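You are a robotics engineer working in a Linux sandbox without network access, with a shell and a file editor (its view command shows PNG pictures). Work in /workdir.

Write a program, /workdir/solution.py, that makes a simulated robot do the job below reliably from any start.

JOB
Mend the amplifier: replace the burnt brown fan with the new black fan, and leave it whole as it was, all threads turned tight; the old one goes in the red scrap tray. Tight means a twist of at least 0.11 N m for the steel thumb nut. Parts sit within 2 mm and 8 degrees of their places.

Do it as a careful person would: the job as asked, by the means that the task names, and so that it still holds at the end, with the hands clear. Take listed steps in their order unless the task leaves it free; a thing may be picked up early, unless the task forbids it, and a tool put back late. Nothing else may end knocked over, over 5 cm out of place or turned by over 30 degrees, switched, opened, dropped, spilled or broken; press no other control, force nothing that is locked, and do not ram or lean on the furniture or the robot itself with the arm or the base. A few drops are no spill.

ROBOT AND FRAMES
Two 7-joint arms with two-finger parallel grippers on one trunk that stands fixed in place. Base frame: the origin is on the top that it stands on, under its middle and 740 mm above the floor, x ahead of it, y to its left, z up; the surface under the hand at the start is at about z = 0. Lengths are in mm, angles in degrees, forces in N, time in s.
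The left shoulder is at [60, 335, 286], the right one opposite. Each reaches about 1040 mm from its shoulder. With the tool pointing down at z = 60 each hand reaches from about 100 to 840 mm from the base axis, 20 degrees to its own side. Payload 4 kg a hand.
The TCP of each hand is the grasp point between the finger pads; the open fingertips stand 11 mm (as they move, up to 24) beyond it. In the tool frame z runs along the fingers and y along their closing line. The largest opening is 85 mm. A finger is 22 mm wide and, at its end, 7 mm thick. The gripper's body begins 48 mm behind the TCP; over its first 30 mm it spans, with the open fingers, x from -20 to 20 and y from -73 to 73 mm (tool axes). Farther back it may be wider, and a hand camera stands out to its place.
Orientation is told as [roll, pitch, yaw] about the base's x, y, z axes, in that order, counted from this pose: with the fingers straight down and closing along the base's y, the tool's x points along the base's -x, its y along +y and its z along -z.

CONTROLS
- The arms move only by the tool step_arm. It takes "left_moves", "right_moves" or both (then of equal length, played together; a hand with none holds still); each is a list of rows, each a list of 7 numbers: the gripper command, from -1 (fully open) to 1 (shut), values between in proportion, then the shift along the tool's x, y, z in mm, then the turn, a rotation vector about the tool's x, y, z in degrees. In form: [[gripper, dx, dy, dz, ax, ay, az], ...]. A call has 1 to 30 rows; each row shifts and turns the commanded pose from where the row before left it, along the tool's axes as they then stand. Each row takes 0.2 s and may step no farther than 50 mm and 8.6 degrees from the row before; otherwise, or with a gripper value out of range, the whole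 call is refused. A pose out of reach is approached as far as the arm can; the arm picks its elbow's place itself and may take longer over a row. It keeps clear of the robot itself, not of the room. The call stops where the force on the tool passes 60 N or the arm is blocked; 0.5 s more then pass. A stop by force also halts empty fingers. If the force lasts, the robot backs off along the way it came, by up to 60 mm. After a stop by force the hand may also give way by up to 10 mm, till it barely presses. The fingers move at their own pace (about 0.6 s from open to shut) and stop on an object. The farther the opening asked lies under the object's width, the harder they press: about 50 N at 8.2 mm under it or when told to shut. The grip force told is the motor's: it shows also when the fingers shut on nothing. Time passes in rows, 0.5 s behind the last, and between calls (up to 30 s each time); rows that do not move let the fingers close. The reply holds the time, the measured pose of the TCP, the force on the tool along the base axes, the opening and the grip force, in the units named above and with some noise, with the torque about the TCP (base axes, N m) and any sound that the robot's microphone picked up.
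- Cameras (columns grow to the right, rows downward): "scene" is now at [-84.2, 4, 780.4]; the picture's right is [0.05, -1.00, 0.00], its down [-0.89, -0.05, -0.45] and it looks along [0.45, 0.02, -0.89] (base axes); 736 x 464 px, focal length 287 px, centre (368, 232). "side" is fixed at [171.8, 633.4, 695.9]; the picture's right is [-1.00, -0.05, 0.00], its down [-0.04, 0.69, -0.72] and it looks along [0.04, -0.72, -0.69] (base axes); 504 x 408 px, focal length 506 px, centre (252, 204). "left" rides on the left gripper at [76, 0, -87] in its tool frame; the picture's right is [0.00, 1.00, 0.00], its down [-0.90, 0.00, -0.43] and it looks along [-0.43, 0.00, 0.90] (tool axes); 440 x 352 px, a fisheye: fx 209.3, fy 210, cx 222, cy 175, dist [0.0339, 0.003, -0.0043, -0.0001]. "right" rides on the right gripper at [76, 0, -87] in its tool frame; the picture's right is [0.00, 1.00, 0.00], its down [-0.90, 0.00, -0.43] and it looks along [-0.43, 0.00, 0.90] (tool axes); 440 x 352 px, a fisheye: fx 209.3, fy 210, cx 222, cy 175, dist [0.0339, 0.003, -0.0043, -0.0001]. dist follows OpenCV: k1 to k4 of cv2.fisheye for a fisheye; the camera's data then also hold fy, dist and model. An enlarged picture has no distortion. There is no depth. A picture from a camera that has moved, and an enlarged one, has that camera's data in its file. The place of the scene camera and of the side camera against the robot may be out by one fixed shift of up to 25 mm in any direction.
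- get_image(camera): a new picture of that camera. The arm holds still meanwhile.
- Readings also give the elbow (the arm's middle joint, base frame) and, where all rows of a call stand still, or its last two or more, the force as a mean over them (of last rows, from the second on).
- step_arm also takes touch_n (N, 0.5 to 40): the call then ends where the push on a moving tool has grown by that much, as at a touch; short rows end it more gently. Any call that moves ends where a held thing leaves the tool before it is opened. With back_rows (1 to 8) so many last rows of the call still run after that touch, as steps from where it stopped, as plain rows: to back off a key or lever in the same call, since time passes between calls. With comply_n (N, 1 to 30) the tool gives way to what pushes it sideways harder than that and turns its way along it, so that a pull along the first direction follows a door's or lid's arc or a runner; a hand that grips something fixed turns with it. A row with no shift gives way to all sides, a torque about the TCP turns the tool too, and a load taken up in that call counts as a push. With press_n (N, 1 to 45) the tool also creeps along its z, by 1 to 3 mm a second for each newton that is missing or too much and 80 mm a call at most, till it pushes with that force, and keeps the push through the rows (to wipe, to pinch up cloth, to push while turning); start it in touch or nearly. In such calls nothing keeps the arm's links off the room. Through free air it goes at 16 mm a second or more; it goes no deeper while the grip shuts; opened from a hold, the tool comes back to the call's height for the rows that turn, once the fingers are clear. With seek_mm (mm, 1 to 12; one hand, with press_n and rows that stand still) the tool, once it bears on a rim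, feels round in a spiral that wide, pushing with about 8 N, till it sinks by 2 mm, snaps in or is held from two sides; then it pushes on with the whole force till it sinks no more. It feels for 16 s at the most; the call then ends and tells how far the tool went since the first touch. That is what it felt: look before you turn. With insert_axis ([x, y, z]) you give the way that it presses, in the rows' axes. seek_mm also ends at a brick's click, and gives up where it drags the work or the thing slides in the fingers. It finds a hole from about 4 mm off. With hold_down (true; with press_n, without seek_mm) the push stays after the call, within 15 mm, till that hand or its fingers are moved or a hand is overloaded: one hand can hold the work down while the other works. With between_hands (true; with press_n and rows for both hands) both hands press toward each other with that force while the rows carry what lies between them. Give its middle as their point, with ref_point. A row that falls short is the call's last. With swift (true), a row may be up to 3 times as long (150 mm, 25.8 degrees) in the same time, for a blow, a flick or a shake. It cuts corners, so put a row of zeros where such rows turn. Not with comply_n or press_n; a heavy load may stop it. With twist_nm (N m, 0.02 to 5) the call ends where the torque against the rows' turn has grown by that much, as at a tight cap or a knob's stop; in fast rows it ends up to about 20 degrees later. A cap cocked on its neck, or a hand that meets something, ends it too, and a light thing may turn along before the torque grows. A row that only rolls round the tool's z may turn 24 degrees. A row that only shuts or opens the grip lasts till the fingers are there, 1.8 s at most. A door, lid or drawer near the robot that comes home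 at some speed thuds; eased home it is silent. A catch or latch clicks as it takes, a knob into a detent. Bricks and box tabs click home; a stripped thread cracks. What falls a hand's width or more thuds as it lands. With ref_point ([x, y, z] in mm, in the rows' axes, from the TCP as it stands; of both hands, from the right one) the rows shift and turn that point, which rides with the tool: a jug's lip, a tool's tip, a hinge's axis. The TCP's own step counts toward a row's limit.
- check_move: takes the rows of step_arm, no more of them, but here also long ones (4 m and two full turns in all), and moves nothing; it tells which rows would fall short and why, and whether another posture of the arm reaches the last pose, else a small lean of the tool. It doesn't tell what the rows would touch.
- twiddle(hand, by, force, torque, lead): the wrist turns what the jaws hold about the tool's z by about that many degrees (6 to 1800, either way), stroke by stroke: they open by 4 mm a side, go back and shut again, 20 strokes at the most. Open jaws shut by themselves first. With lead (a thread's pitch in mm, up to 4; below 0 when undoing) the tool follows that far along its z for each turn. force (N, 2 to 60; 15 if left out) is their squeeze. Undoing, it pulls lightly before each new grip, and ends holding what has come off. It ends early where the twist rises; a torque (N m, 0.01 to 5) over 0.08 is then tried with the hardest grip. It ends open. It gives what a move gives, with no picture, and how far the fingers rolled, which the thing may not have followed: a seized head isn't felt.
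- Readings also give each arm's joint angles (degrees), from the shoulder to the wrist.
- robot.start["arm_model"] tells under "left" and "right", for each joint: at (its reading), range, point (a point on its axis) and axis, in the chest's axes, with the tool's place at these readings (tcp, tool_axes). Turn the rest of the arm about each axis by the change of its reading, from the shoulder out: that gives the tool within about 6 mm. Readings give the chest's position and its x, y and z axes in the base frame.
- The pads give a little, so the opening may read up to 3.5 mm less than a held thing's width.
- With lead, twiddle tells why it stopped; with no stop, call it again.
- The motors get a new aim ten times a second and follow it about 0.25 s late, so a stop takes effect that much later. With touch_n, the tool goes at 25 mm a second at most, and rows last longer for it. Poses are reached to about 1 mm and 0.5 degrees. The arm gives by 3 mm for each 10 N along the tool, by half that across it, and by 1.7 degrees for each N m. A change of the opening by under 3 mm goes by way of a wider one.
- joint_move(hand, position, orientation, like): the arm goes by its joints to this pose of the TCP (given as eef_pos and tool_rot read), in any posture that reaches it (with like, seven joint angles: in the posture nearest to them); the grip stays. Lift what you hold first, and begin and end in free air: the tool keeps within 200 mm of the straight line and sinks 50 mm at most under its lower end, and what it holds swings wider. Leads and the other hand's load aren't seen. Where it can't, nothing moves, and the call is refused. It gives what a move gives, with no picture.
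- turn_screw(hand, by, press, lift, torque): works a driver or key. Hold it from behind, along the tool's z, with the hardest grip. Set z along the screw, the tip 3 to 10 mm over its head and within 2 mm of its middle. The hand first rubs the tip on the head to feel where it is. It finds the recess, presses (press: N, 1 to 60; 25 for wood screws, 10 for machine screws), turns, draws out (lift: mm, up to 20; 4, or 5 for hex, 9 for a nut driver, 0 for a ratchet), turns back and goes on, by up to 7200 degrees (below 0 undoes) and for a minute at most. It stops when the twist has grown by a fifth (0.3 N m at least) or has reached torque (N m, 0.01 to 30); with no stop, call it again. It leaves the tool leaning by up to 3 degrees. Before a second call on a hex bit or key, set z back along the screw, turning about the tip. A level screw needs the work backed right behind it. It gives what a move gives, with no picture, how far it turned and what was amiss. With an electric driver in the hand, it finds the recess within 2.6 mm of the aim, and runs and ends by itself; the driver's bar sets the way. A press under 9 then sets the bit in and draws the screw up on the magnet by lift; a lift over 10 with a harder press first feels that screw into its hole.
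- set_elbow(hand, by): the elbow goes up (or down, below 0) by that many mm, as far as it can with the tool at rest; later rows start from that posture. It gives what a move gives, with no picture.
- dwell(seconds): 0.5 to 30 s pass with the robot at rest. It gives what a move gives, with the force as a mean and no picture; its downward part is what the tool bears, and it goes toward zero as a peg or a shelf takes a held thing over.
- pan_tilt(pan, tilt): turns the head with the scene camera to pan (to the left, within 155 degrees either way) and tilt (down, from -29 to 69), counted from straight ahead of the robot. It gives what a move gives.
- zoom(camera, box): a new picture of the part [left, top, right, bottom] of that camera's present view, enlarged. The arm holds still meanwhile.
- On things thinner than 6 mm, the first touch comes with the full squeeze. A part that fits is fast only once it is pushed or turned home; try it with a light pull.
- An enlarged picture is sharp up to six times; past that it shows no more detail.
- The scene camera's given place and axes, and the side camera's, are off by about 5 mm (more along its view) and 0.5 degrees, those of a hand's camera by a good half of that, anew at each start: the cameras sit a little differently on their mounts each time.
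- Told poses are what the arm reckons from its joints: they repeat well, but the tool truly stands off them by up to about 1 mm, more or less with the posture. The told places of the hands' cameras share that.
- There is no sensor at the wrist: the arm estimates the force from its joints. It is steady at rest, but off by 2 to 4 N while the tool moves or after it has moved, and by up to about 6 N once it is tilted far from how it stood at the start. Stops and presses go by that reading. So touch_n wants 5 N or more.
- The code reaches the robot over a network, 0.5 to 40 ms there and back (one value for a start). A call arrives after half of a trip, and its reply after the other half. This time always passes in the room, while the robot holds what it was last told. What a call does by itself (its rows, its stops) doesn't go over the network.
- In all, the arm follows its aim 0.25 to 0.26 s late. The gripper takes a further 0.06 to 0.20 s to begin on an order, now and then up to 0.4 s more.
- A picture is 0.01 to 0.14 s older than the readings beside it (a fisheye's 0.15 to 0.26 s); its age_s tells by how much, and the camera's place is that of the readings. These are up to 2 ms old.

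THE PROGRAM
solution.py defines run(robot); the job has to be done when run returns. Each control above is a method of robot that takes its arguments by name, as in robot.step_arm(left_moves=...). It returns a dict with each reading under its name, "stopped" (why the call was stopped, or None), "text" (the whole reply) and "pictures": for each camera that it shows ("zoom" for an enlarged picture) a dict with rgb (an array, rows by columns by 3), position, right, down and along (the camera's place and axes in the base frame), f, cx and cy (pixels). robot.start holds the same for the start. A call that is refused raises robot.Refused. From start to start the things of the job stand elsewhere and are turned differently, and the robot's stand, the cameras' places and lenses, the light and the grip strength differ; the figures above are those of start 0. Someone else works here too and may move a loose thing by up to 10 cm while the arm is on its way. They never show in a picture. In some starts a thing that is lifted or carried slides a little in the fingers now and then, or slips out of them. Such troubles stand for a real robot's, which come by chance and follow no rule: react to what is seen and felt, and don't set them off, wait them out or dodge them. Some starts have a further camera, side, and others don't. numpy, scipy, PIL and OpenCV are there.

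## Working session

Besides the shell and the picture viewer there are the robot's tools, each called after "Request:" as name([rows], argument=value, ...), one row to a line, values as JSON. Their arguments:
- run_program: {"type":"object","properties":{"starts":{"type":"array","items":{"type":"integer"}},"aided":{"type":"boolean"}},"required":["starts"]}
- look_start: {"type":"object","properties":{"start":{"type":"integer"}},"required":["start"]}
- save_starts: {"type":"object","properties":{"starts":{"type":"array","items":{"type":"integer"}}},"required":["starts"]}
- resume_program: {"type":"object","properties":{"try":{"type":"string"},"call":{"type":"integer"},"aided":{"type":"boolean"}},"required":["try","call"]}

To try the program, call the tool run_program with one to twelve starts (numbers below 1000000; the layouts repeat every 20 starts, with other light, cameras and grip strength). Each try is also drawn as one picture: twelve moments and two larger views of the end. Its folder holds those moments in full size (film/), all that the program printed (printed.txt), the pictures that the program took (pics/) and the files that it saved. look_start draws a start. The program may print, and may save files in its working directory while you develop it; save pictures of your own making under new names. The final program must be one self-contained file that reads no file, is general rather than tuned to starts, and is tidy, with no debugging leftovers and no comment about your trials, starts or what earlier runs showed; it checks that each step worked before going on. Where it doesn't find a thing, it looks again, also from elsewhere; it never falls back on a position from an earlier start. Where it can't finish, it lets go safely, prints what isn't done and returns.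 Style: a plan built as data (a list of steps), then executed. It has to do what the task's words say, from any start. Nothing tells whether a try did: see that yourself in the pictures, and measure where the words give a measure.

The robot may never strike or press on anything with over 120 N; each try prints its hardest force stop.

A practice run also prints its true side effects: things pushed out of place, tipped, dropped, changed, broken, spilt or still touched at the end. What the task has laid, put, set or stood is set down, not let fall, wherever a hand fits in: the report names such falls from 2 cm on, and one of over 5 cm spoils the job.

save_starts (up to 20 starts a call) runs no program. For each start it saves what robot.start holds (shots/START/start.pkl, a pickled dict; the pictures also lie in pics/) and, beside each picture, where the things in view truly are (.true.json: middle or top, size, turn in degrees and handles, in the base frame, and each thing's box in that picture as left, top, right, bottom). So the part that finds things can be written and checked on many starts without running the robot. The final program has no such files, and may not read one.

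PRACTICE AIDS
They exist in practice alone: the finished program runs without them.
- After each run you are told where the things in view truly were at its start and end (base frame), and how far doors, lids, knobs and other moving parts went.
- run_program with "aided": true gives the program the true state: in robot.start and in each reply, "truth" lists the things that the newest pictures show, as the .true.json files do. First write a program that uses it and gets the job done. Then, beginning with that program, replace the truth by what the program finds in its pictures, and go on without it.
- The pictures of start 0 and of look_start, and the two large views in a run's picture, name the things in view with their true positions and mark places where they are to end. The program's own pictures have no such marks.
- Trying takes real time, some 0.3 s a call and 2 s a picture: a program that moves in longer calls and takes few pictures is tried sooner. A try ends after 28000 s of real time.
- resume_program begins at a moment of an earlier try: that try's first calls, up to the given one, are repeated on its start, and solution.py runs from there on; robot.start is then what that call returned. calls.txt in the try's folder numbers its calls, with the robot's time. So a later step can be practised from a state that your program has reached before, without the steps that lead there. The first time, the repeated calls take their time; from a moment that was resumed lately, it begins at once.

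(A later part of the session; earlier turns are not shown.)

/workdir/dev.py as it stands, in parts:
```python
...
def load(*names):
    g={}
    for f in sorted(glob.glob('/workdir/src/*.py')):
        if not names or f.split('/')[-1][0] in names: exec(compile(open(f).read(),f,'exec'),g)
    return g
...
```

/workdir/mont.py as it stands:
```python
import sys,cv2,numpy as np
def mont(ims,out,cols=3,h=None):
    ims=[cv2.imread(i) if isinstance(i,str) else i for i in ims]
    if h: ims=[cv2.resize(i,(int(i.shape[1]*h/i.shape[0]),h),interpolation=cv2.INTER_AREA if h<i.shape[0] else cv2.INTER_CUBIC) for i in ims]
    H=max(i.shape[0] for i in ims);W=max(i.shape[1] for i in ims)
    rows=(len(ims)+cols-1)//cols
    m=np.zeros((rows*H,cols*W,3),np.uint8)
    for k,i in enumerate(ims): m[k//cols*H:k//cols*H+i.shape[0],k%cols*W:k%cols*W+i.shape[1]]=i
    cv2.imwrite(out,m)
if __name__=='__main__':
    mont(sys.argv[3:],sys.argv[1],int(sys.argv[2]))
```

```bash
cd /workdir; ls; cat base.py; cat dev.py; cat src/a_geom.py src/b_view.py
```

```text
base.py
dev.py
e1.py
e2.py
e3.py
e4.py
e5.py
e6.py
e7.py
e8.py
mont.py
pics
rect.py
runs
shots
solution.py
src
start0
t1.py
tab.py
v
import numpy as np, cv2, pickle, time
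from scipy.spatial.transform import Rotation as Rot
DOWN = np.diag([-1.0, 1.0, -1.0])
def rot_of(rpy): return Rot.from_euler('xyz', rpy, degrees=True).as_matrix() @ DOWN
def yawR(y): return rot_of([0,0,y])
def rpy_of(R): return Rot.from_matrix(R @ DOWN).as_euler('xyz', degrees=True)
def G(gap): return 1-2*gap/85.
def tip(gap): return float(np.interp(gap,[0,10,18,26,38,50,58,72,85],[24,24.4,24.3,24,22.8,21,19.2,15.6,11]))
class Arm:
    def __init__(s, robot, side):
        s.robot=robot; s.side=side; s.r=robot.start
        s.g=1.0 if s.r[side+'_grasp_force']>5 else max(-1,G(s.r[side+'_finger_gap'])); s.sync()
    def sync(s): s.p,s.R=s.pose()
    def pose(s): return np.array(s.r[s.side+'_eef_pos'],float), rot_of(s.r[s.side+'_tool_rot'])
    def rows(s,p,R,step=45,ang=8):
        p0,R0=s.p,s.R
        rv=Rot.from_matrix(R0.T@R).as_rotvec()
        n=max(1,int(np.ceil(max(np.linalg.norm(p-p0)/step,np.degrees(np.linalg.norm(rv))/ang))))
        rows=[];Rc=R0
        for i in range(n):
            rows.append([s.g,*map(float,Rc.T@(p-p0)/n),*map(float,np.degrees(rv)/n)])
            Rc=Rc@Rot.from_rotvec(rv/n).as_matrix()
        return rows
    def step(s,rows,**k):
        s.r=s.robot.step_arm(**{s.side+'_moves':rows},**k)
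        for w in rows:
            s.p=s.p+s.R@np.array(w[1:4],float); s.R=s.R@Rot.from_rotvec(w[4:],degrees=True).as_matrix()
        if s.r['stopped'] or 'press_n' in k or np.abs(s.pose()[0]-s.p).max()>1.2: s.sync()
        return s.r
    def go(s,p,R=None,step=45,ang=8,still=2,**k):
        if R is None: R=s.R
        rows=s.rows(np.array(p,float),R,step,ang)+[[s.g,0,0,0,0,0,0]]*still
        for i in range(0,len(rows),30):
            s.step(rows[i:i+30],**k)
            if s.r['stopped']: break
        if s.r['stopped'] or np.abs(s.pose()[0]-p).max()>1.5: s.show('go '+str(np.round(p,1)))
        return s.r
    def grip(s,g,n=1):
        s.g=g; s.step([[g,0,0,0,0,0,0]]*n)
    def show(s,t):
        r=s.r;d=s.side;p,R=s.pose()
        print(t,'t',r['time'],r[d+'_eef_pos'],r[d+'_tool_rot'],'err',np.round(p-s.p,1),np.round(Rot.from_matrix(R@s.R.T).as_rotvec(degrees=True),1),'F',r[d+'_wrist_force'],'T',r[d+'_wrist_torque'],'gap',r[d+'_finger_gap'],r[d+'_grasp_force'],'j7',r[d+'_joint angles'][6],(r['stopped'] or '')[:50])
    def tw(s,**k):
        s.r=s.robot.twiddle(hand=s.side,**k); s.sync(); s.g=1.0 if s.r[s.side+'_grasp_force']>5 else G(s.r[s.side+'_finger_gap'])
        0 and s.show('tw %s %s'%(s.r.get('fingers rolled'),s.r.get('strokes')))
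    def zoom(s,P,w=110,tag=''):
        p,R=s.pose(); q=R.T@(np.array(P,float)-p)-np.array([76,0,-87.])
        c=np.array([q[1],-.901*q[0]-.433*q[2],-.433*q[0]+.901*q[2]])
        th=np.arctan2(np.hypot(c[0],c[1]),c[2]); u=np.array([222,175])+209.6*th*(1+.034*th*th)*c[:2]/max(1e-6,np.hypot(c[0],c[1]))
        u=np.clip(u,[w/2,w/2],[440-w/2,352-w/2])
        r=s.robot.zoom(camera=s.side,box=[int(u[0]-w/2),int(u[1]-w/2),int(u[0]+w/2),int(u[1]+w/2)])
        LOG.append(dict(tag=tag,pic=r['pictures']['zoom'],p=p,R=R,gap=s.r[s.side+'_finger_gap'],truth=r.get('truth'))); pickle.dump(LOG,open('log.pkl','wb'))
        return r
LOG=[]
def truth(r,name): return [t for t in r['truth'] if t['name']==name and 'centre' in t]
def tshow(r,*names):
    for t in r['truth']:
        if t['name']=='steel thumb nut' and t['centre'][2]<30: continue
        if 'centre' in t and any(n in t['name'] for n in names): print('    T',t['name'],t['centre'],t['yaw'],t['tilt'],t['foot_top_z'])
import glob,pickle,numpy as np,cv2
from mont import mont
np.set_printoptions(precision=2,suppress=True,linewidth=200)
def load(*names):
    g={}
    for f in sorted(glob.glob('/workdir/src/*.py')):
        if not names or f.split('/')[-1][0] in names: exec(compile(open(f).read(),f,'exec'),g)
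    return g
def draw(g,view,model,T,own=(),reach=0.5,gain=1.4,scale=1):
    im=(255*(view.rgb[:,:,::-1]/255)**(1/gain)).astype(np.uint8).copy()
    im=cv2.resize(im,None,fx=scale,fy=scale,interpolation=cv2.INTER_CUBIC)
    m,n=g['match_edges'](view,model,T,reach,view.hidden_by+[(T,l,h) for l,h in own])
    px=view.project(g['apply'](T,m[:,:3])); miss=((px*m[:,3:5]).sum(1)-m[:,5])/m[:,6]
    for p,e in zip(px,miss): cv2.circle(im,tuple(np.round(((p+.5)*scale-.5)*16).astype(int)),16,(0,255,0) if abs(e)<.3 else (0,0,255),-1,cv2.LINE_AA,4)
    return im
def resid(g,view,model,T,own=(),reach=0.6):
    out=[]
    for e in model:
        m,n=g['match_edges'](view,[e],T,reach,view.hidden_by+[(T,l,h) for l,h in own])
        if len(m)==0: out.append('-');continue
        px=view.project(g['apply'](T,m[:,:3])); miss=-((px*m[:,3:5]).sum(1)-m[:,5])/m[:,6]
        out.append('%+.2f/%.2f(%d/%d)'%(np.median(miss),1.48*np.median(np.abs(miss-np.median(miss))),len(m),n))
    return ' '.join(out)
import numpy as np
import cv2
from scipy.ndimage import map_coordinates
from scipy.optimize import least_squares
from scipy.spatial.transform import Rotation

# ---------------------------------------------------------------- rigid poses (4 x 4, mm)

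UP = np.array([0.0, 0.0, 1.0])
POINTING_DOWN = np.diag([-1.0, 1.0, -1.0])


def turn(rotvec):
    """Rotation matrix of a rotation vector given in degrees."""
    return cv2.Rodrigues(np.radians(np.asarray(rotvec, float)))[0]


def rotvec(R):
    return Rotation.from_matrix(R).as_rotvec(degrees=True)


def pose(p=(0, 0, 0), R=np.eye(3)):
    T = np.eye(4)
    T[:3, :3], T[:3, 3] = R, p
    return T


def level(p, yaw=0.0):
    return pose(p, turn([0, 0, yaw]))


def inverse(T):
    return pose(-T[:3, :3].T @ T[:3, 3], T[:3, :3].T)


def apply(T, points):
    return np.asarray(points, float) @ T[:3, :3].T + T[:3, 3]


def yaw_of(T):
    return np.degrees(np.arctan2(T[1, 0] - T[0, 1], T[0, 0] + T[1, 1]))


def tilt_of(T):
    return np.degrees(np.arccos(np.clip(T[2, 2], -1, 1)))


def wrap(angle, period=360.0):
    return (angle + period / 2) % period - period / 2


def unit(v):
    return v / np.maximum(np.linalg.norm(v, axis=-1, keepdims=True), 1e-9)


def apart(a, b):
    """Horizontal distance of two points."""
    return float(np.hypot(a[0] - b[0], a[1] - b[1]))


# ---------------------------------------------------------------- pictures

class View:
    """A picture with its camera; `mount` corrects the camera's told place."""

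    def __init__(self, picture, mount=np.eye(4)):
        self.rgb = np.asarray(picture["rgb"], np.float32)
        axes = np.array([picture["right"], picture["down"], picture["along"]], float).T
        self.told = pose(picture["position"], Rotation.from_matrix(axes).as_matrix())
        self.camera = self.told @ mount
        self.focal = np.array([picture["f"], picture.get("fy", picture["f"])], float)
        self.centre = np.array([picture["cx"], picture["cy"]], float) - 0.5
        self.fisheye = picture["dist"] if picture.get("model") == "fisheye" else None
        self.hidden_by = []
        self.channels = {}

    @property
    def eye(self):
        return self.camera[:3, 3]

    def project(self, points):
        c = (np.asarray(points, float) - self.eye) @ self.camera[:3, :3]
        if self.fisheye is None:
            flat = c[..., :2] / np.maximum(c[..., 2:], 1.0)
        else:
            angle = np.arctan2(np.linalg.norm(c[..., :2], axis=-1, keepdims=True), c[..., 2:])
            bent = angle * (1 + sum(k * angle ** (2 * i + 2) for i, k in enumerate(self.fisheye)))
            flat = unit(c[..., :2]) * np.where(angle < 1.1, bent, 9.0)
        return self.centre + self.focal * flat

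    def shows(self, pixels, margin=0.0):
        height, width = self.rgb.shape[:2]
        return ((pixels >= margin) & (pixels <= np.array([width, height]) - 1 - margin)).all(-1)

    def channel(self, name):
        if name not in self.channels:
            self.channels[name] = CHANNELS[name](cv2.GaussianBlur(self.rgb, (0, 0), 0.8))
        return self.channels[name]

    def plan(self, name, middle, half, cell):
        """A channel laid out on the level plane through `middle`: values, validity and points."""
        ticks = np.arange(-half, half + cell / 2, cell)
        x, y = np.meshgrid(ticks, ticks)
        points = np.asarray(middle, float) + np.stack([x, y, 0 * x], -1)
        pixels = self.project(points).astype(np.float32)
        image = self.channel(name)
        shrink = cell * self.focal[0] / np.linalg.norm(self.eye - middle)
        if shrink > 1.5:
            image = cv2.GaussianBlur(image, (0, 0), 0.4 * shrink)
        values = cv2.remap(image, pixels, None, cv2.INTER_LINEAR, borderMode=cv2.BORDER_REPLICATE)
        return values, self.shows(pixels), points


CHANNELS = {
    "light": lambda c: np.log(c.mean(2) + 25),
    "blue": lambda c: (c[..., 2] - 0.5 * (c[..., 0] + c[..., 1])) / (c.mean(2) + 25),
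    "red": lambda c: (c[..., 0] - 0.5 * (c[..., 1] + c[..., 2])) / (c.mean(2) + 25),
}


def blocked(eye, points, boxes):
    """Which points lie behind one of the boxes (pose, low corner, high corner), seen from eye."""
    hidden = np.zeros(len(points), bool)
    for T, low, high in boxes:
        back = inverse(T)
        start = apply(back, points)
        ray = apply(back, eye) - start
        ray[np.abs(ray) < 1e-9] = 1e-9
        a, b = (np.asarray(low) - start) / ray, (np.asarray(high) - start) / ray
        enter, leave = np.minimum(a, b).max(1), np.maximum(a, b).min(1)
        hidden |= (enter < leave) & (leave > 0) & (enter < 1)
    return hidden


# ---------------------------------------------------------------- fitting edge models to pictures

class Edges:
    """Points along level edges of a part, with their outward directions.

    sign: how the channel changes going outward (0: either way).
    wall: the height of the wall below the edge; where that wall faces the camera, the
    outline is its foot (a wall of None hides the point there instead).
    """

    def __init__(self, outline, z, channel, sign, wall=0.0):
        points, outward = outline
        self.points = np.c_[points, np.full(len(points), float(z))]
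        self.outward = np.c_[outward, np.zeros(len(points))]
        self.channel, self.sign, self.wall = channel, sign, wall


def circle(radius, count, centre=(0, 0), inward=False, bars=0.0):
    angle = (np.arange(count) + 0.5) * 2 * np.pi / count
    outward = np.c_[np.cos(angle), np.sin(angle)]
    keep = np.abs(outward * radius).min(1) >= bars
    return (outward * radius + centre)[keep], (-outward if inward else outward)[keep]


def rectangle(half_x, half_y, corner, pitch=2.5):
    points, outward = [], []
    for axis, (across, along) in enumerate([(half_x, half_y), (half_y, half_x)]):
        for side in (-1, 1):
            for t in np.linspace(corner - along, along - corner, int(2 * (along - corner) / pitch) + 1):
                points.append(np.roll([side * across, t], axis))
                outward.append(np.roll([side, 0.0], axis))
    return np.array(points), np.array(outward)


def joined(outlines):
    return tuple(np.concatenate(part) for part in zip(*outlines))


def match_edges(view, model, T, reach, boxes):
    """For each visible model point: the point, the picture's normal, and where the edge really is."""
    found, expected = [], 0
    eye = apply(inverse(T), view.eye)
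    for edges in model:
        local, outward = edges.points.copy(), edges.outward
        facing = ((eye - local) * outward).sum(1) > 0
        keep = np.ones(len(local), bool)
        if edges.wall is None:
            keep = ~facing
        else:
            local[facing, 2] -= edges.wall
        points = apply(T, local)
        pixels = view.project(points)
        along = view.project(apply(T, local + 0.1 * np.cross(UP, outward))) - pixels
        across = view.project(apply(T, local + 0.1 * outward)) - pixels
        normal = unit(np.c_[along[:, 1], -along[:, 0]])
        per_mm = 10 * (normal * across).sum(1)
        normal *= np.sign(per_mm)[:, None]
        per_mm = np.abs(per_mm)
        keep &= view.shows(pixels, 3) & ~blocked(view.eye, points, boxes)
        if not keep.any():
            continue
        local, pixels, normal, per_mm = local[keep], pixels[keep], normal[keep], per_mm[keep]
        expected += len(local)
        span = max(2.0, reach * float(np.median(per_mm)))
        steps = np.arange(-np.ceil(span) - 1.5, np.ceil(span) + 1.6, 0.5)
        side = np.c_[-normal[:, 1], normal[:, 0]]
        at = (pixels[:, None, None] + steps[:, None, None] * normal[:, None, None]
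              + np.array([-1.5, 0, 1.5])[:, None] * side[:, None, None])
        profile = map_coordinates(view.channel(edges.channel), [at[..., 1], at[..., 0]],
                                  order=1, mode="nearest").mean(2)
        slope = profile[:, 4:] - profile[:, :-4]
        slope = slope * edges.sign if edges.sign else np.abs(slope)
        steps = steps[2:-2]
        peak = (slope[:, 1:-1] >= slope[:, :-2]) & (slope[:, 1:-1] >= slope[:, 2:])
        merit = np.sqrt(np.maximum(slope[:, 1:-1], 0)) * peak * np.exp(-0.5 * (steps[1:-1] / span) ** 2)
        best = merit.argmax(1) + 1
        rows = np.arange(len(best))
        before, top, after = slope[rows, best - 1], slope[rows, best], slope[rows, best + 1]
        shift = steps[best] + 0.25 * (before - after) / np.minimum(before - 2 * top + after, -1e-9)
        good = (merit.max(1) > 0) & (top > 0.04)
        target = (pixels * normal).sum(1) + shift
        found.append(np.c_[local, normal, target, per_mm, np.minimum(top / 0.15, 1.0)][good])
    return (np.concatenate(found) if found else np.zeros((0, 8))), expected


def fit(views, model, guess, slack=(10, 10, 10, 10, 10, 10), reaches=(3, 2, 1.2, 0.7, 0.5), own=()):
    """Pose that lays the model's edges on those in the views, and the share of edges that agree.

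    slack: how far the pose may be expected to lie from the guess (mm, then degrees, base axes).
    own: boxes in the model's frame that hide parts of it.
    """
    def posed(q):
        return pose(guess[:3, 3] + q[:3], turn(q[3:]) @ guess[:3, :3])

    def misses(q):
        T = posed(q)
        return np.concatenate([((view.project(apply(T, m[:, :3])) * m[:, 3:5]).sum(1) - m[:, 5]) / m[:, 6]
                               for view, (m, _) in zip(views, matches)])

    q, prior = np.zeros(6), np.diag(1.0 / np.square(slack))
    for reach in reaches:
        T = posed(q)
        boxes = [(T, low, high) for low, high in own]
        matches = [match_edges(view, model, T, reach, view.hidden_by + boxes) for view in views]
        strength = np.concatenate([m[:, 7] for m, _ in matches])
        if len(strength) < 12:
            return guess, 0.0
        miss = misses(q)
        slopes = np.stack([(misses(q + 0.01 * d) - miss) / 0.01 for d in np.eye(6)], 1)
        step = np.zeros(6)
        for scale in np.array([1.0, 0.6, 0.4, 0.3, 0.25]) * reach:
            weight = strength / (1 + ((miss + slopes @ step) / scale) ** 2) ** 2 / (0.5 * reach) ** 2
            step = -np.linalg.solve((slopes.T * weight) @ slopes + prior,
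                                    (slopes.T * weight) @ miss + prior @ q)
        q = q + step
    expected = sum(count for _, count in matches)
    return posed(q), float((np.abs(misses(q)) < 0.3).sum() / max(expected, 40))
```

```bash
cd /workdir; cat e6.py e7.py e8.py; ls runs; nproc; free -g; cat shots/0/*.true.json | head -80; ls shots/0 shots/0/pics
```

```text
def run(robot):
    L=Arm(robot,'left'); L.show('begin'); t0=time.time()
    n=[346.7,-0.3]
    L.go([*n,108],step=10); L.go([*n,95],step=1,touch_n=6,still=0)
    tshow(L.zoom(L.p-[0,0,15],90,'on'),'amp','nut')
    L.step([[1,0,0,0,0,0,-5]]*2+[[1,0,0,0,0,0,10]]*3)
    L.g=G(26); L.step([[L.g,0,0,0,0,0,0]]*2+[[L.g,0,0,0,0,0,-20]]*14)
    L.go([*n,100.7])
    for i in range(10):
        L.grip(1,2)
        L.step([[1,0,0,0.7*15/360,0,0,15]]*19,twist_nm=0.08); L.show('turn %d'%i)
        if i in (0,4,7) or L.r['stopped']: tshow(L.zoom(L.p-[0,0,15],130,'turn'),'amp','nut')
        if L.r['stopped']: print(L.r['stopped']); break
        L.g=G(26); L.step([[L.g,0,0,0,0,0,0]]*2+[[L.g,0,0,0,0,0,-19]]*15)
    for i in range(8):
        L.step([[1,0,0,0,0,0,4]]+[[1,0,0,0,0,0,0]]*2); L.show('more')
        if i%2: tshow(L.zoom(L.p-[0,0,15],130,'more'),'amp','nut')
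    print([l for l in L.r['text'].split('\n') if not l.startswith(('right','chest','head','left_'))])
def tz(L,n=6):
    v=[L.robot.get_image(camera='left').get('left_wrist_torque')] if 0 else []
    for i in range(n):
        L.r=L.robot.dwell(seconds=0.5); v.append(L.r['left_wrist_torque'][2])
    return np.round([np.mean(v),np.std(v)],3)
def st(L,t,n=0):
    q=tz(L,n) if n else L.r['left_wrist_torque'][2]
    r=L.r; print(t,r['time'],r['left_tool_rot'][2],'Tz',q,[(x['name'][:3],x['centre'],x['yaw']) for x in r['truth'] if x['name'][:3] in('ste','amp') and x['centre'][2]>30],r['stopped'] or '',[l for l in r['text'].split('\n') if not l.startswith(('right','chest','head','left','time'))] or '')
def run(robot):
    L=Arm(robot,'left'); n=[346.7,-0.4]
    L.zoom(L.p-[0,0,15],130,'turn')
    L.step([[1,0,0,0.45,0,0,20]]*1+[[1,0,0,0,0,0,20]]*11); st(L,'240')
    for i in range(4):
        L.g=G(26); L.step([[L.g,0,0,0,0,0,0]]*2+[[L.g,0,0,0,0,0,-19]]*15)
        L.step([[1,0,0,0,0,0,0]]*2+[[1,0,0,0.7*19/360,0,0,19]]*15); st(L,'stroke')
    L.g=G(26); L.step([[L.g,0,0,0,0,0,0]]*2+[[L.g,0,0,0,0,0,-19]]*15)
    L.step([[1,0,0,0,0,0,0]]*2+[[1,0,0,0.7*19/360,0,0,19]]*12); st(L,'1608',4)
    L.g=G(26); L.step([[L.g,0,0,0,0,0,0]]*2+[[L.g,0,0,0,0,0,-19]]*12); L.grip(1,2)
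    for i in range(19):
        L.step([[1,0,0,0,0,0,7.5]]*2); st(L,str(1608+15*(i+1)),2)
    L.zoom(L.p-[0,0,15],130,'turn')
def st(L,t):
    r=L.r; n=[x for x in r['truth'] if x['name'][:3]=='ste' and x['centre'][2]>30][0]; a=truth(r,'amplifier heat sink')[0]
    print(t,r['time'],r['left_eef_pos'],'yaw',r['left_tool_rot'][2],'Fz',r['left_wrist_force'][2],'Tz',r['left_wrist_torque'][2],'nut',n['centre'],n['yaw'],'amp',a['centre'],a['yaw'],'REL',(n['yaw']-a['yaw'])%360,[l for l in r['text'].split('\n') if not l.startswith(('right','chest','head','left','time'))] or '')
    return n['centre']
def run(robot):
    L=Arm(robot,'left')
    L.zoom(L.p-[0,0,15],130,'turn'); L.grip(G(26)); L.step([[L.g,0,0,0,0,0,-20]]*8); c=st(L,'begin')
    for tq in (0.05,0.11,0.15,0.2,0.3):
        L.go([c[0]+.3,c[1],100.5]); L.grip(1,2)
        L.step([[1,0,0,0,0,0,-15]]*5); st(L,'undone')
        L.tw(by=150,torque=tq,lead=0.7); c=st(L,'tw %.2f'%tq)
        y=L.r['left_tool_rot'][2]%360
        L.grip(G(26)); n=int(abs(170-y)/20)+1; L.step([[L.g,0,0,0,0,0,(y-170)/n]]*n)
002_start0
003_start0
004_start0
005_start0
006_start0
007_start16
007_start3
007_start6
007_start9
008_start0
009_start0
010_start0
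2
               total        used        free      shared  buff/cache   available
Mem:               3           0           3           0           0           3
Swap:              0           0           0
shots/0:
pics
start.pkl

shots/0/pics:
000_left.json
000_left.png
000_left.true.json
000_right.json
000_right.png
000_right.true.json
000_scene.json
000_scene.png
000_scene.true.json
000_side.json
000_side.png
000_side.true.jsoncat: 'shots/0/*.true.json': No such file or directory
```

```bash
cd /workdir; cat shots/0/pics/000_scene.true.json | python3 -c "
import json,sys
d=json.load(sys.stdin)
for t in (d if isinstance(d,list) else d.get('things',d)): print(t)"; cat shots/0/pics/000_scene.json; cat t1.py mont.py tab.py; ls v; python3 tab.py | head -80
```

```text
{'name': 'new black fan', 'centre': [204.0, 251.0, 16.0], 'size': [50.0, 50.0, 20.0], 'yaw': 114.0, 'tilt': 11, 'foot_top_z': [0.0, 32.0], 'box': [279, 246, 302, 269]}
{'name': 'grey fan guard', 'centre': [329.0, 20.0, 69.0], 'size': [50.0, 50.0, 8.0], 'yaw': -90.0, 'tilt': 0, 'foot_top_z': [65.0, 73.0], 'box': [365, 204, 384, 222]}
{'name': 'steel thumb nut', 'centre': [309.0, 40.0, 82.0], 'size': [18.0, 18.0, 18.0], 'yaw': -90.0, 'tilt': 0, 'foot_top_z': [73.0, 91.0], 'box': [364, 212, 370, 220]}
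{'name': 'steel thumb nut', 'centre': [349.0, 0.0, 82.0], 'size': [18.0, 18.0, 18.0], 'yaw': -90.0, 'tilt': 0, 'foot_top_z': [73.0, 91.0], 'box': [379, 200, 385, 208]}
{'name': 'burnt brown fan', 'centre': [329.0, 20.0, 55.0], 'size': [50.0, 50.0, 20.0], 'yaw': -90.0, 'tilt': 0, 'foot_top_z': [45.0, 65.0], 'box': [365, 210, 383, 225]}
{'name': 'red scrap tray', 'top': [319.0, -195.0, 14.0], 'size': [92.0, 92.0], 'yaw': -90.0}
{'name': 'red scrap tray', 'centre': [319.0, -194.0, 21.0], 'size': [100.0, 100.0, 22.0], 'yaw': -90.0, 'tilt': 3, 'foot_top_z': [7.0, 35.0], 'box': [429, 211, 466, 244]}
{'name': 'amplifier heat sink', 'centre': [329.0, 20.0, 43.0], 'size': [124.0, 76.0, 72.0], 'yaw': -90.0, 'tilt': 0, 'foot_top_z': [7.0, 80.0], 'box': [352, 207, 395, 235]}
{'name': 'beige work board', 'centre': [346.0, 70.0, 6.0], 'size': [560.0, 220.0, 11.0], 'yaw': -82.0, 'tilt': 0, 'foot_top_z': [0.0, 11.0], 'box': [262, 183, 453, 259]}
{'name': 'red trackball ball', 'centre': [602.0, 366.0, 24.0], 'size': [34.0, 34.0, 34.0], 'yaw': -6.0, 'tilt': 0, 'foot_top_z': [7.0, 41.0], 'box': [272, 141, 282, 152]}
{'name': 'small white dish', 'centre': [602.0, 366.0, 10.0], 'size': [70.0, 68.0, 19.0], 'yaw': -6.0, 'tilt': 0, 'foot_top_z': [0.0, 19.0], 'box': [267, 140, 287, 157]}
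{'name': 'folded teal t-shirt', 'centre': [330.0, -453.0, 29.0], 'size': [286.0, 372.0, 20.0], 'yaw': -179.0, 'tilt': 0, 'foot_top_z': [20.0, 39.0], 'box': [471, 186, 602, 272]}
{"position": [-84.2, 4.0, 780.4], "right": [0.0529, -0.9986, 0.0], "down": [-0.8905, -0.0472, -0.4525], "along": [0.4518, 0.024, -0.8918], "f": 286.7, "cx": 368.0, "cy": 232.0, "age_s": 0.037}from dev import *
g=load('a','b'); globals().update(g)
C=[(20,20),(20,-20),(-20,20),(-20,-20)]
PL=[Edges(rectangle(34,39,4),0,'blue',-1,None),Edges(circle(23,60,inward=True),0,'blue',-1,None),Edges(joined([circle(3.6,12,c) for c in [(20,20),(-20,-20)]]),0,'blue',1)]
L=pickle.load(open('runs/006_start0/log.pkl','rb'))
ims=[]
for i in (12,13,14,15):
    v=View(L[i]['pic']); T,s=fit([v],PL,level([327,20,45]),reaches=(4,3,2,1.2,.7,.5))
    print(i,T[:3,3],rotvec(T[:3,:3]),round(s,2),resid(g,v,PL,T), resid(g,v,[Edges(rectangle(34,39,4),0,'blue',-1,w) for w in (2,3,4)],T))
ims.append(draw(g,v,PL,T))
GU=[Edges(circle(r,n,bars=2,inward=i),0,'light',-1) for r,n,i in [(3.9,16,1),(6,24,0),(9.5,32,1),(11.6,32,0),(14.7,40,1),(16.8,40,0),(19.8,48,1),(21.9,48,0),(23.4,48,1)]]+[Edges(joined([circle(2.4,10,c) for c in C]),0,'light',1),Edges(rectangle(25,25,4),0,'light',0)]
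for i,p in ((2,[327,20,73]),(3,[327,20,73]),(4,[327,20,73]),(5,[327,20,73]),(6,[327,20,97]),(7,[399,129,15])):
    v=View(L[i]['pic']); T,s=fit([v],GU,level(p),reaches=(3,2,2,1.2,.7,.5))
    print(i,T[:3,3],rotvec(T[:3,:3]),round(s,2),resid(g,v,GU,T))
    if i in(6,7): ims.append(draw(g,v,GU,T))
FA=[Edges(circle(9,32),0,'light',-1),Edges(circle(11,32),0,'light',0),Edges(circle(23.4,60),0,'light',1),Edges(joined([circle(2.4,10,c) for c in C]),0,'light',1),Edges(rectangle(25,25,4),0,'light',1,20)]
for k in (3,6,9,16):
    M=pickle.load(open(f'runs/007_start{k}/log.pkl','rb'))
    for i in (4,5):
        t=[t for t in M[i]['truth'] if t['name']=='new black fan'][0]
        v=View(M[i]['pic']); T,s=fit([v],FA,level(np.array(t['centre'])+[0,0,10],t['yaw']),reaches=(5,4,3,2,2,1.2,.7,.5))
        print(k,t['centre'],t['tilt'],T[:3,3],round(tilt_of(T),1),round(s,2),resid(g,v,FA,T))
    if k==6: ims.append(draw(g,v,FA,T))
mont(ims,'v/a.png',4)
import sys,cv2,numpy as np
def mont(ims,out,cols=3,h=None):
    ims=[cv2.imread(i) if isinstance(i,str) else i for i in ims]
    if h: ims=[cv2.resize(i,(int(i.shape[1]*h/i.shape[0]),h),interpolation=cv2.INTER_AREA if h<i.shape[0] else cv2.INTER_CUBIC) for i in ims]
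    H=max(i.shape[0] for i in ims);W=max(i.shape[1] for i in ims)
    rows=(len(ims)+cols-1)//cols
    m=np.zeros((rows*H,cols*W,3),np.uint8)
    for k,i in enumerate(ims): m[k//cols*H:k//cols*H+i.shape[0],k%cols*W:k%cols*W+i.shape[1]]=i
    cv2.imwrite(out,m)
if __name__=='__main__':
    mont(sys.argv[3:],sys.argv[1],int(sys.argv[2]))
import json,pickle,sys,glob
for s in range(20):
    d=pickle.load(open(f'shots/{s}/start.pkl','rb'))
    print('== start',s,'L',d['left_eef_pos'],d['left_tool_rot'],'R',d['right_eef_pos'],d['right_tool_rot'],d['head pan, tilt'],list(d['pictures']), d['chest position'])
    seen=set()
    for f in sorted(glob.glob(f'shots/{s}/pics/*.true.json')):
        for t in json.load(open(f))['things']:
            k=(t['name'],str(t.get('centre')))
            if k in seen: continue
            seen.add(k)
            if 'top' in t and 'centre' not in t: continue
            print('   ',t['name'],t.get('centre'),t.get('size'),'yaw',t.get('yaw'),'tilt',t.get('tilt'),t.get('foot_top_z'), {a:b for a,b in t.items() if a not in('name','centre','size','yaw','tilt','foot_top_z','box')} or '')
a.png
m0.png
m10.png
== start 0 L [427.3, 171.4, 371.2] [0.0, -0.1, 0.0] R [447.0, -110.4, 298.1] [0.1, -0.3, -0.1] [3.0, 63.1] ['scene', 'right', 'left', 'side'] [-0.2, -0.0, 285.5]
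    new black fan [204.0, 251.0, 16.0] [50.0, 50.0, 20.0] yaw 114.0 tilt 11 [0.0, 32.0] 
    grey fan guard [329.0, 20.0, 69.0] [50.0, 50.0, 8.0] yaw -90.0 tilt 0 [65.0, 73.0] 
    steel thumb nut [309.0, 40.0, 82.0] [18.0, 18.0, 18.0] yaw -90.0 tilt 0 [73.0, 91.0] 
    steel thumb nut [349.0, 0.0, 82.0] [18.0, 18.0, 18.0] yaw -90.0 tilt 0 [73.0, 91.0] 
    burnt brown fan [329.0, 20.0, 55.0] [50.0, 50.0, 20.0] yaw -90.0 tilt 0 [45.0, 65.0] 
    red scrap tray [319.0, -194.0, 21.0] [100.0, 100.0, 22.0] yaw -90.0 tilt 3 [7.0, 35.0] 
    amplifier heat sink [329.0, 20.0, 43.0] [124.0, 76.0, 72.0] yaw -90.0 tilt 0 [7.0, 80.0] 
    beige work board [346.0, 70.0, 6.0] [560.0, 220.0, 11.0] yaw -82.0 tilt 0 [0.0, 11.0] 
    red trackball ball [602.0, 366.0, 24.0] [34.0, 34.0, 34.0] yaw -6.0 tilt 0 [7.0, 41.0] 
    small white dish [602.0, 366.0, 10.0] [70.0, 68.0, 19.0] yaw -6.0 tilt 0 [0.0, 19.0] 
    folded teal t-shirt [330.0, -453.0, 29.0] [286.0, 372.0, 20.0] yaw -179.0 tilt 0 [20.0, 39.0] 
== start 1 L [339.3, 162.3, 380.8] [0.0, 0.0, 0.0] R [442.6, -126.6, 295.7] [0.0, -0.1, -0.1] [5.8, 63.8] ['scene', 'right', 'left', 'side'] [0.0, -0.0, 285.8]
    new black fan [191.0, 212.0, 15.0] [50.0, 50.0, 20.0] yaw -36.0 tilt 8 [0.0, 30.0] 
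    grey fan guard [329.0, 20.0, 69.0] [50.0, 50.0, 8.0] yaw -90.0 tilt 0 [65.0, 73.0] 
    steel thumb nut [309.0, 40.0, 82.0] [18.0, 18.0, 18.0] yaw -90.0 tilt 0 [73.0, 91.0] 
    steel thumb nut [349.0, 0.0, 82.0] [18.0, 18.0, 18.0] yaw -90.0 tilt 0 [73.0, 91.0] 
    burnt brown fan [329.0, 20.0, 55.0] [50.0, 50.0, 20.0] yaw -90.0 tilt 0 [45.0, 65.0] 
    red scrap tray [319.0, -194.0, 20.0] [100.0, 100.0, 22.0] yaw -90.0 tilt 3 [7.0, 34.0] 
    amplifier heat sink [329.0, 20.0, 43.0] [124.0, 76.0, 72.0] yaw -90.0 tilt 0 [7.0, 80.0] 
    beige work board [311.0, 40.0, 6.0] [560.0, 220.0, 11.0] yaw -92.0 tilt 0 [0.0, 11.0] 
    folded teal t-shirt [330.0, -453.0, 29.0] [286.0, 372.0, 20.0] yaw -179.0 tilt 0 [20.0, 39.0] 
    grey t-shirt [614.0, -449.0, 54.0] None yaw None tilt None None {'corners': [[529.0, -525.0, 113.0], [690.0, -563.0, 22.0], [697.0, -359.0, 30.0], [603.0, -339.0, 14.0]], 'top_z': 167.0, 'own_corners': [[697.0, -487.0, 2.0], [672.0, -470.0, 2.0], [703.0, -400.0, 26.0], [692.0, -407.0, 1.0]], 'lies_open': 0.1, 'neck': [584.0, -439.0, 88.0]}
    folded teal t-shirt [334.0, -459.0, 9.0] [286.0, 372.0, 20.0] yaw 179.0 tilt 0 [-4.0, 22.0] 
== start 2 L [365.5, 89.1, 359.8] [0.0, 0.0, 0.0] R [378.5, -261.9, 360.7] [0.0, -0.1, 0.0] [-5.9, 62.9] ['scene', 'right', 'left', 'side'] [0.0, -0.1, 285.8]
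    new black fan [426.0, 116.0, 17.0] [50.0, 50.0, 20.0] yaw -167.0 tilt 0 [7.0, 27.0] 
    grey fan guard [329.0, -80.0, 69.0] [50.0, 50.0, 8.0] yaw -90.0 tilt 0 [65.0, 73.0] 
    steel thumb nut [309.0, -60.0, 82.0] [18.0, 18.0, 18.0] yaw -90.0 tilt 0 [73.0, 91.0] 
    steel thumb nut [349.0, -100.0, 82.0] [18.0, 18.0, 18.0] yaw -90.0 tilt 0 [73.0, 91.0] 
    burnt brown fan [329.0, -80.0, 55.0] [50.0, 50.0, 20.0] yaw -90.0 tilt 0 [45.0, 65.0] 
    red scrap tray [319.0, -294.0, 21.0] [100.0, 100.0, 22.0] yaw -90.0 tilt 3 [7.0, 35.0] 
    amplifier heat sink [329.0, -80.0, 43.0] [124.0, 76.0, 72.0] yaw -90.0 tilt 0 [7.0, 80.0] 
    beige work board [355.0, -39.0, 6.0] [560.0, 220.0, 11.0] yaw -94.0 tilt 0 [0.0, 11.0] 
    folded teal t-shirt [330.0, -553.0, 29.0] [286.0, 372.0, 20.0] yaw -179.0 tilt 0 [20.0, 39.0] 
== start 3 L [404.1, 218.9, 301.9] [0.0, -0.1, 0.0] R [420.2, -187.6, 315.8] [0.0, -0.1, -0.1] [-8.4, 61.5] ['scene', 'right', 'left', 'side'] [0.0, 0.1, 285.8]
    new black fan [380.0, 213.0, 17.0] [50.0, 50.0, 20.0] yaw 39.0 tilt 0 [7.0, 27.0] 
    grey fan guard [329.0, 20.0, 69.0] [50.0, 50.0, 8.0] yaw -90.0 tilt 0 [65.0, 73.0] 
    steel thumb nut [309.0, 40.0, 82.0] [18.0, 18.0, 18.0] yaw -90.0 tilt 0 [73.0, 91.0] 
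    steel thumb nut [349.0, 0.0, 82.0] [18.0, 18.0, 18.0] yaw -90.0 tilt 0 [73.0, 91.0] 
    burnt brown fan [329.0, 20.0, 55.0] [50.0, 50.0, 20.0] yaw -90.0 tilt 0 [45.0, 65.0] 
    red scrap tray [319.0, -194.0, 20.0] [100.0, 100.0, 22.0] yaw -90.0 tilt 3 [7.0, 34.0] 
    beige work board [381.0, 46.0, 6.0] [560.0, 220.0, 11.0] yaw -88.0 tilt 0 [0.0, 11.0] 
    amplifier heat sink [329.0, 20.0, 43.0] [124.0, 76.0, 72.0] yaw -90.0 tilt 0 [7.0, 80.0] 
    red trackball ball [611.0, 331.0, 24.0] [34.0, 34.0, 34.0] yaw -3.0 tilt 0 [7.0, 41.0] 
    small white dish [611.0, 331.0, 10.0] [70.0, 68.0, 19.0] yaw -3.0 tilt 0 [0.0, 19.0] 
    folded teal t-shirt [330.0, -453.0, 29.0] [286.0, 372.0, 20.0] yaw -179.0 tilt 0 [20.0, 39.0] 
    teal t-shirt [329.0, 518.0, 44.0] None yaw None tilt None None {'corners': [[239.0, 589.0, 3.0], [263.0, 372.0, 7.0], [438.0, 446.0, 10.0], [392.0, 593.0, 62.0]], 'top_z': 144.0, 'own_corners': [[235.0, 510.0, 3.0], [339.0, 536.0, 2.0], [248.0, 392.0, 12.0], [260.0, 577.0, 1.0]], 'lies_open': 0.12, 'neck': [438.0, 486.0, 4.0]}
    folded teal t-shirt [334.0, -459.0, 9.0] [286.0, 372.0, 20.0] yaw 179.0 tilt 0 [-4.0, 22.0] 
    grey t-shirt [614.0, -449.0, 54.0] None yaw None tilt None None {'corners': [[529.0, -525.0, 113.0], [690.0, -563.0, 22.0], [697.0, -359.0, 30.0], [603.0, -339.0, 14.0]], 'top_z': 167.0, 'own_corners': [[697.0, -487.0, 2.0], [672.0, -470.0, 2.0], [703.0, -400.0, 26.0], [692.0, -407.0, 1.0]], 'lies_open': 0.1, 'neck': [584.0, -439.0, 88.0]}
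== start 4 L [416.0, 195.8, 352.0] [-0.1, -0.1, 0.0] R [441.5, -127.1, 328.3] [0.0, 0.0, 0.1] [-9.7, 63.4] ['scene', 'right', 'left', 'side'] [-0.1, -0.0, 285.7]
    new black fan [237.0, 182.0, 17.0] [50.0, 50.0, 20.0] yaw 46.0 tilt 11 [0.0, 34.0] 
    grey fan guard [329.0, 20.0, 69.0] [50.0, 50.0, 8.0] yaw -90.0 tilt 0 [65.0, 73.0] 
    steel thumb nut [309.0, 40.0, 82.0] [18.0, 18.0, 18.0] yaw -90.0 tilt 0 [73.0, 91.0] 
    steel thumb nut [349.0, 0.0, 82.0] [18.0, 18.0, 18.0] yaw -90.0 tilt 0 [73.0, 91.0] 
    burnt brown fan [329.0, 20.0, 55.0] [50.0, 50.0, 20.0] yaw -90.0 tilt 0 [45.0, 65.0] 
    red scrap tray [319.0, -194.0, 20.0] [100.0, 100.0, 22.0] yaw -90.0 tilt 3 [7.0, 34.0] 
    amplifier heat sink [329.0, 20.0, 43.0] [124.0, 76.0, 72.0] yaw -90.0 tilt 0 [7.0, 80.0] 
    beige work board [360.0, 48.0, 6.0] [560.0, 220.0, 11.0] yaw -86.0 tilt 0 [0.0, 11.0] 
    red trackball ball [568.0, 371.0, 24.0] [34.0, 34.0, 34.0] yaw -23.0 tilt 0 [7.0, 41.0] 
    small white dish [568.0, 371.0, 10.0] [70.0, 68.0, 19.0] yaw -23.0 tilt 0 [0.0, 19.0] 
== start 5 L [389.7, 243.3, 294.2] [-0.1, -0.2, -0.1] R [451.0, -89.3, 295.2] [0.0, 0.0, 0.0] [0.1, 60.6] ['scene', 'right', 'left', 'side'] [0.2, -0.0, 285.8]
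    new black fan [345.0, 211.0, 17.0] [50.0, 50.0, 20.0] yaw -134.0 tilt 0 [7.0, 27.0] 
    grey fan guard [329.0, 70.0, 69.0] [50.0, 50.0, 8.0] yaw -90.0 tilt 0 [65.0, 73.0] 
    steel thumb nut [309.0, 90.0, 82.0] [18.0, 18.0, 18.0] yaw -90.0 tilt 0 [73.0, 91.0] 
    steel thumb nut [349.0, 50.0, 82.0] [18.0, 18.0, 18.0] yaw -90.0 tilt 0 [73.0, 91.0] 
    burnt brown fan [329.0, 70.0, 55.0] [50.0, 50.0, 20.0] yaw -90.0 tilt 0 [45.0, 65.0] 
    red scrap tray [319.0, -144.0, 21.0] [100.0, 100.0, 22.0] yaw -90.0 tilt 3 [7.0, 34.0] 
    amplifier heat sink [329.0, 70.0, 43.0] [124.0, 76.0, 72.0] yaw -90.0 tilt 0 [7.0, 80.0] 
    beige work board [343.0, 98.0, 6.0] [560.0, 220.0, 11.0] yaw -88.0 tilt 0 [0.0, 11.0] 
    red trackball ball [546.0, 428.0, 24.0] [34.0, 34.0, 34.0] yaw -30.0 tilt 0 [7.0, 41.0] 
    small white dish [546.0, 428.0, 10.0] [70.0, 68.0, 19.0] yaw -30.0 tilt 0 [0.0, 19.0] 
    teal t-shirt [328.0, 568.0, 44.0] None yaw None tilt None None {'corners': [[239.0, 639.0, 3.0], [263.0, 423.0, 7.0], [437.0, 496.0, 10.0], [392.0, 643.0, 62.0]], 'top_z': 144.0, 'own_corners': [[235.0, 560.0, 3.0], [339.0, 586.0, 2.0], [248.0, 442.0, 12.0], [260.0, 627.0, 1.0]], 'lies_open': 0.12, 'neck': [438.0, 536.0, 4.0]}
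    grey t-shirt [614.0, -398.0, 54.0] None yaw None tilt None None {'corners': [[529.0, -475.0, 113.0], [691.0, -512.0, 22.0], [697.0, -309.0, 30.0], [603.0, -289.0, 14.0]], 'top_z': 167.0, 'own_corners': [[697.0, -437.0, 2.0], [673.0, -419.0, 2.0], [703.0, -350.0, 26.0], [692.0, -357.0, 1.0]], 'lies_open': 0.1, 'neck': [584.0, -388.0, 88.0]}
    folded teal t-shirt [330.0, -403.0, 29.0] [286.0, 372.0, 20.0] yaw -179.0 tilt 0 [20.0, 39.0] 
    folded teal t-shirt [334.0, -409.0, 9.0] [286.0, 372.0, 20.0] yaw 179.0 tilt 0 [-4.0, 22.0] 
== start 6 L [443.6, 388.3, 325.7] [0.1, -0.1, -0.1] R [368.2, -78.7, 354.8] [0.0, 0.0, 0.0] [6.2, 59.4] ['scene', 'right', 'left', 'side'] [-0.2, 0.2, 285.8]
    new black fan [446.0, 99.0, 16.0] [50.0, 50.0, 20.0] yaw 41.0 tilt 10 [0.0, 32.0] 
    grey fan guard [329.0, 120.0, 69.0] [50.0, 50.0, 8.0] yaw -90.0 tilt 0 [65.0, 73.0] 
    steel thumb nut [309.0, 140.0, 82.0] [18.0, 18.0, 18.0] yaw -90.0 tilt 0 [73.0, 91.0] 
    steel thumb nut [349.0, 100.0, 82.0] [18.0, 18.0, 18.0] yaw -90.0 tilt 0 [73.0, 91.0] Traceback (most recent call last):
  File "/workdir/tab.py", line 12, in <module>
    print('   ',t['name'],t.get('centre'),t.get('size'),'yaw',t.get('yaw'),'tilt',t.get('tilt'),t.get('foot_top_z'), {a:b for a,b in t.items() if a not in('name','centre','size','yaw','tilt','foot_top_z','box')} or '')
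    ~~~~~^^^^^^^^^^^^^^^^^^^^^^^^^^^^^^^^^^^^^^^^^^^^^^^^^^^^^^^^^^^^^^^^^^^^^^^^^^^^^^^^^^^^^^^^^^^^^^^^^^^^^^^^^^^^^^^^^^^^^^^^^^^^^^^^^^^^^^^^^^^^^^^^^^^^^^^^^^^^^^^^^^^^^^^^^^^^^^^^^^^^^^^^^^^^^^^^^^^^^^^^^^^^^^^^^
BrokenPipeError: [Errno 32] Broken pipe
```

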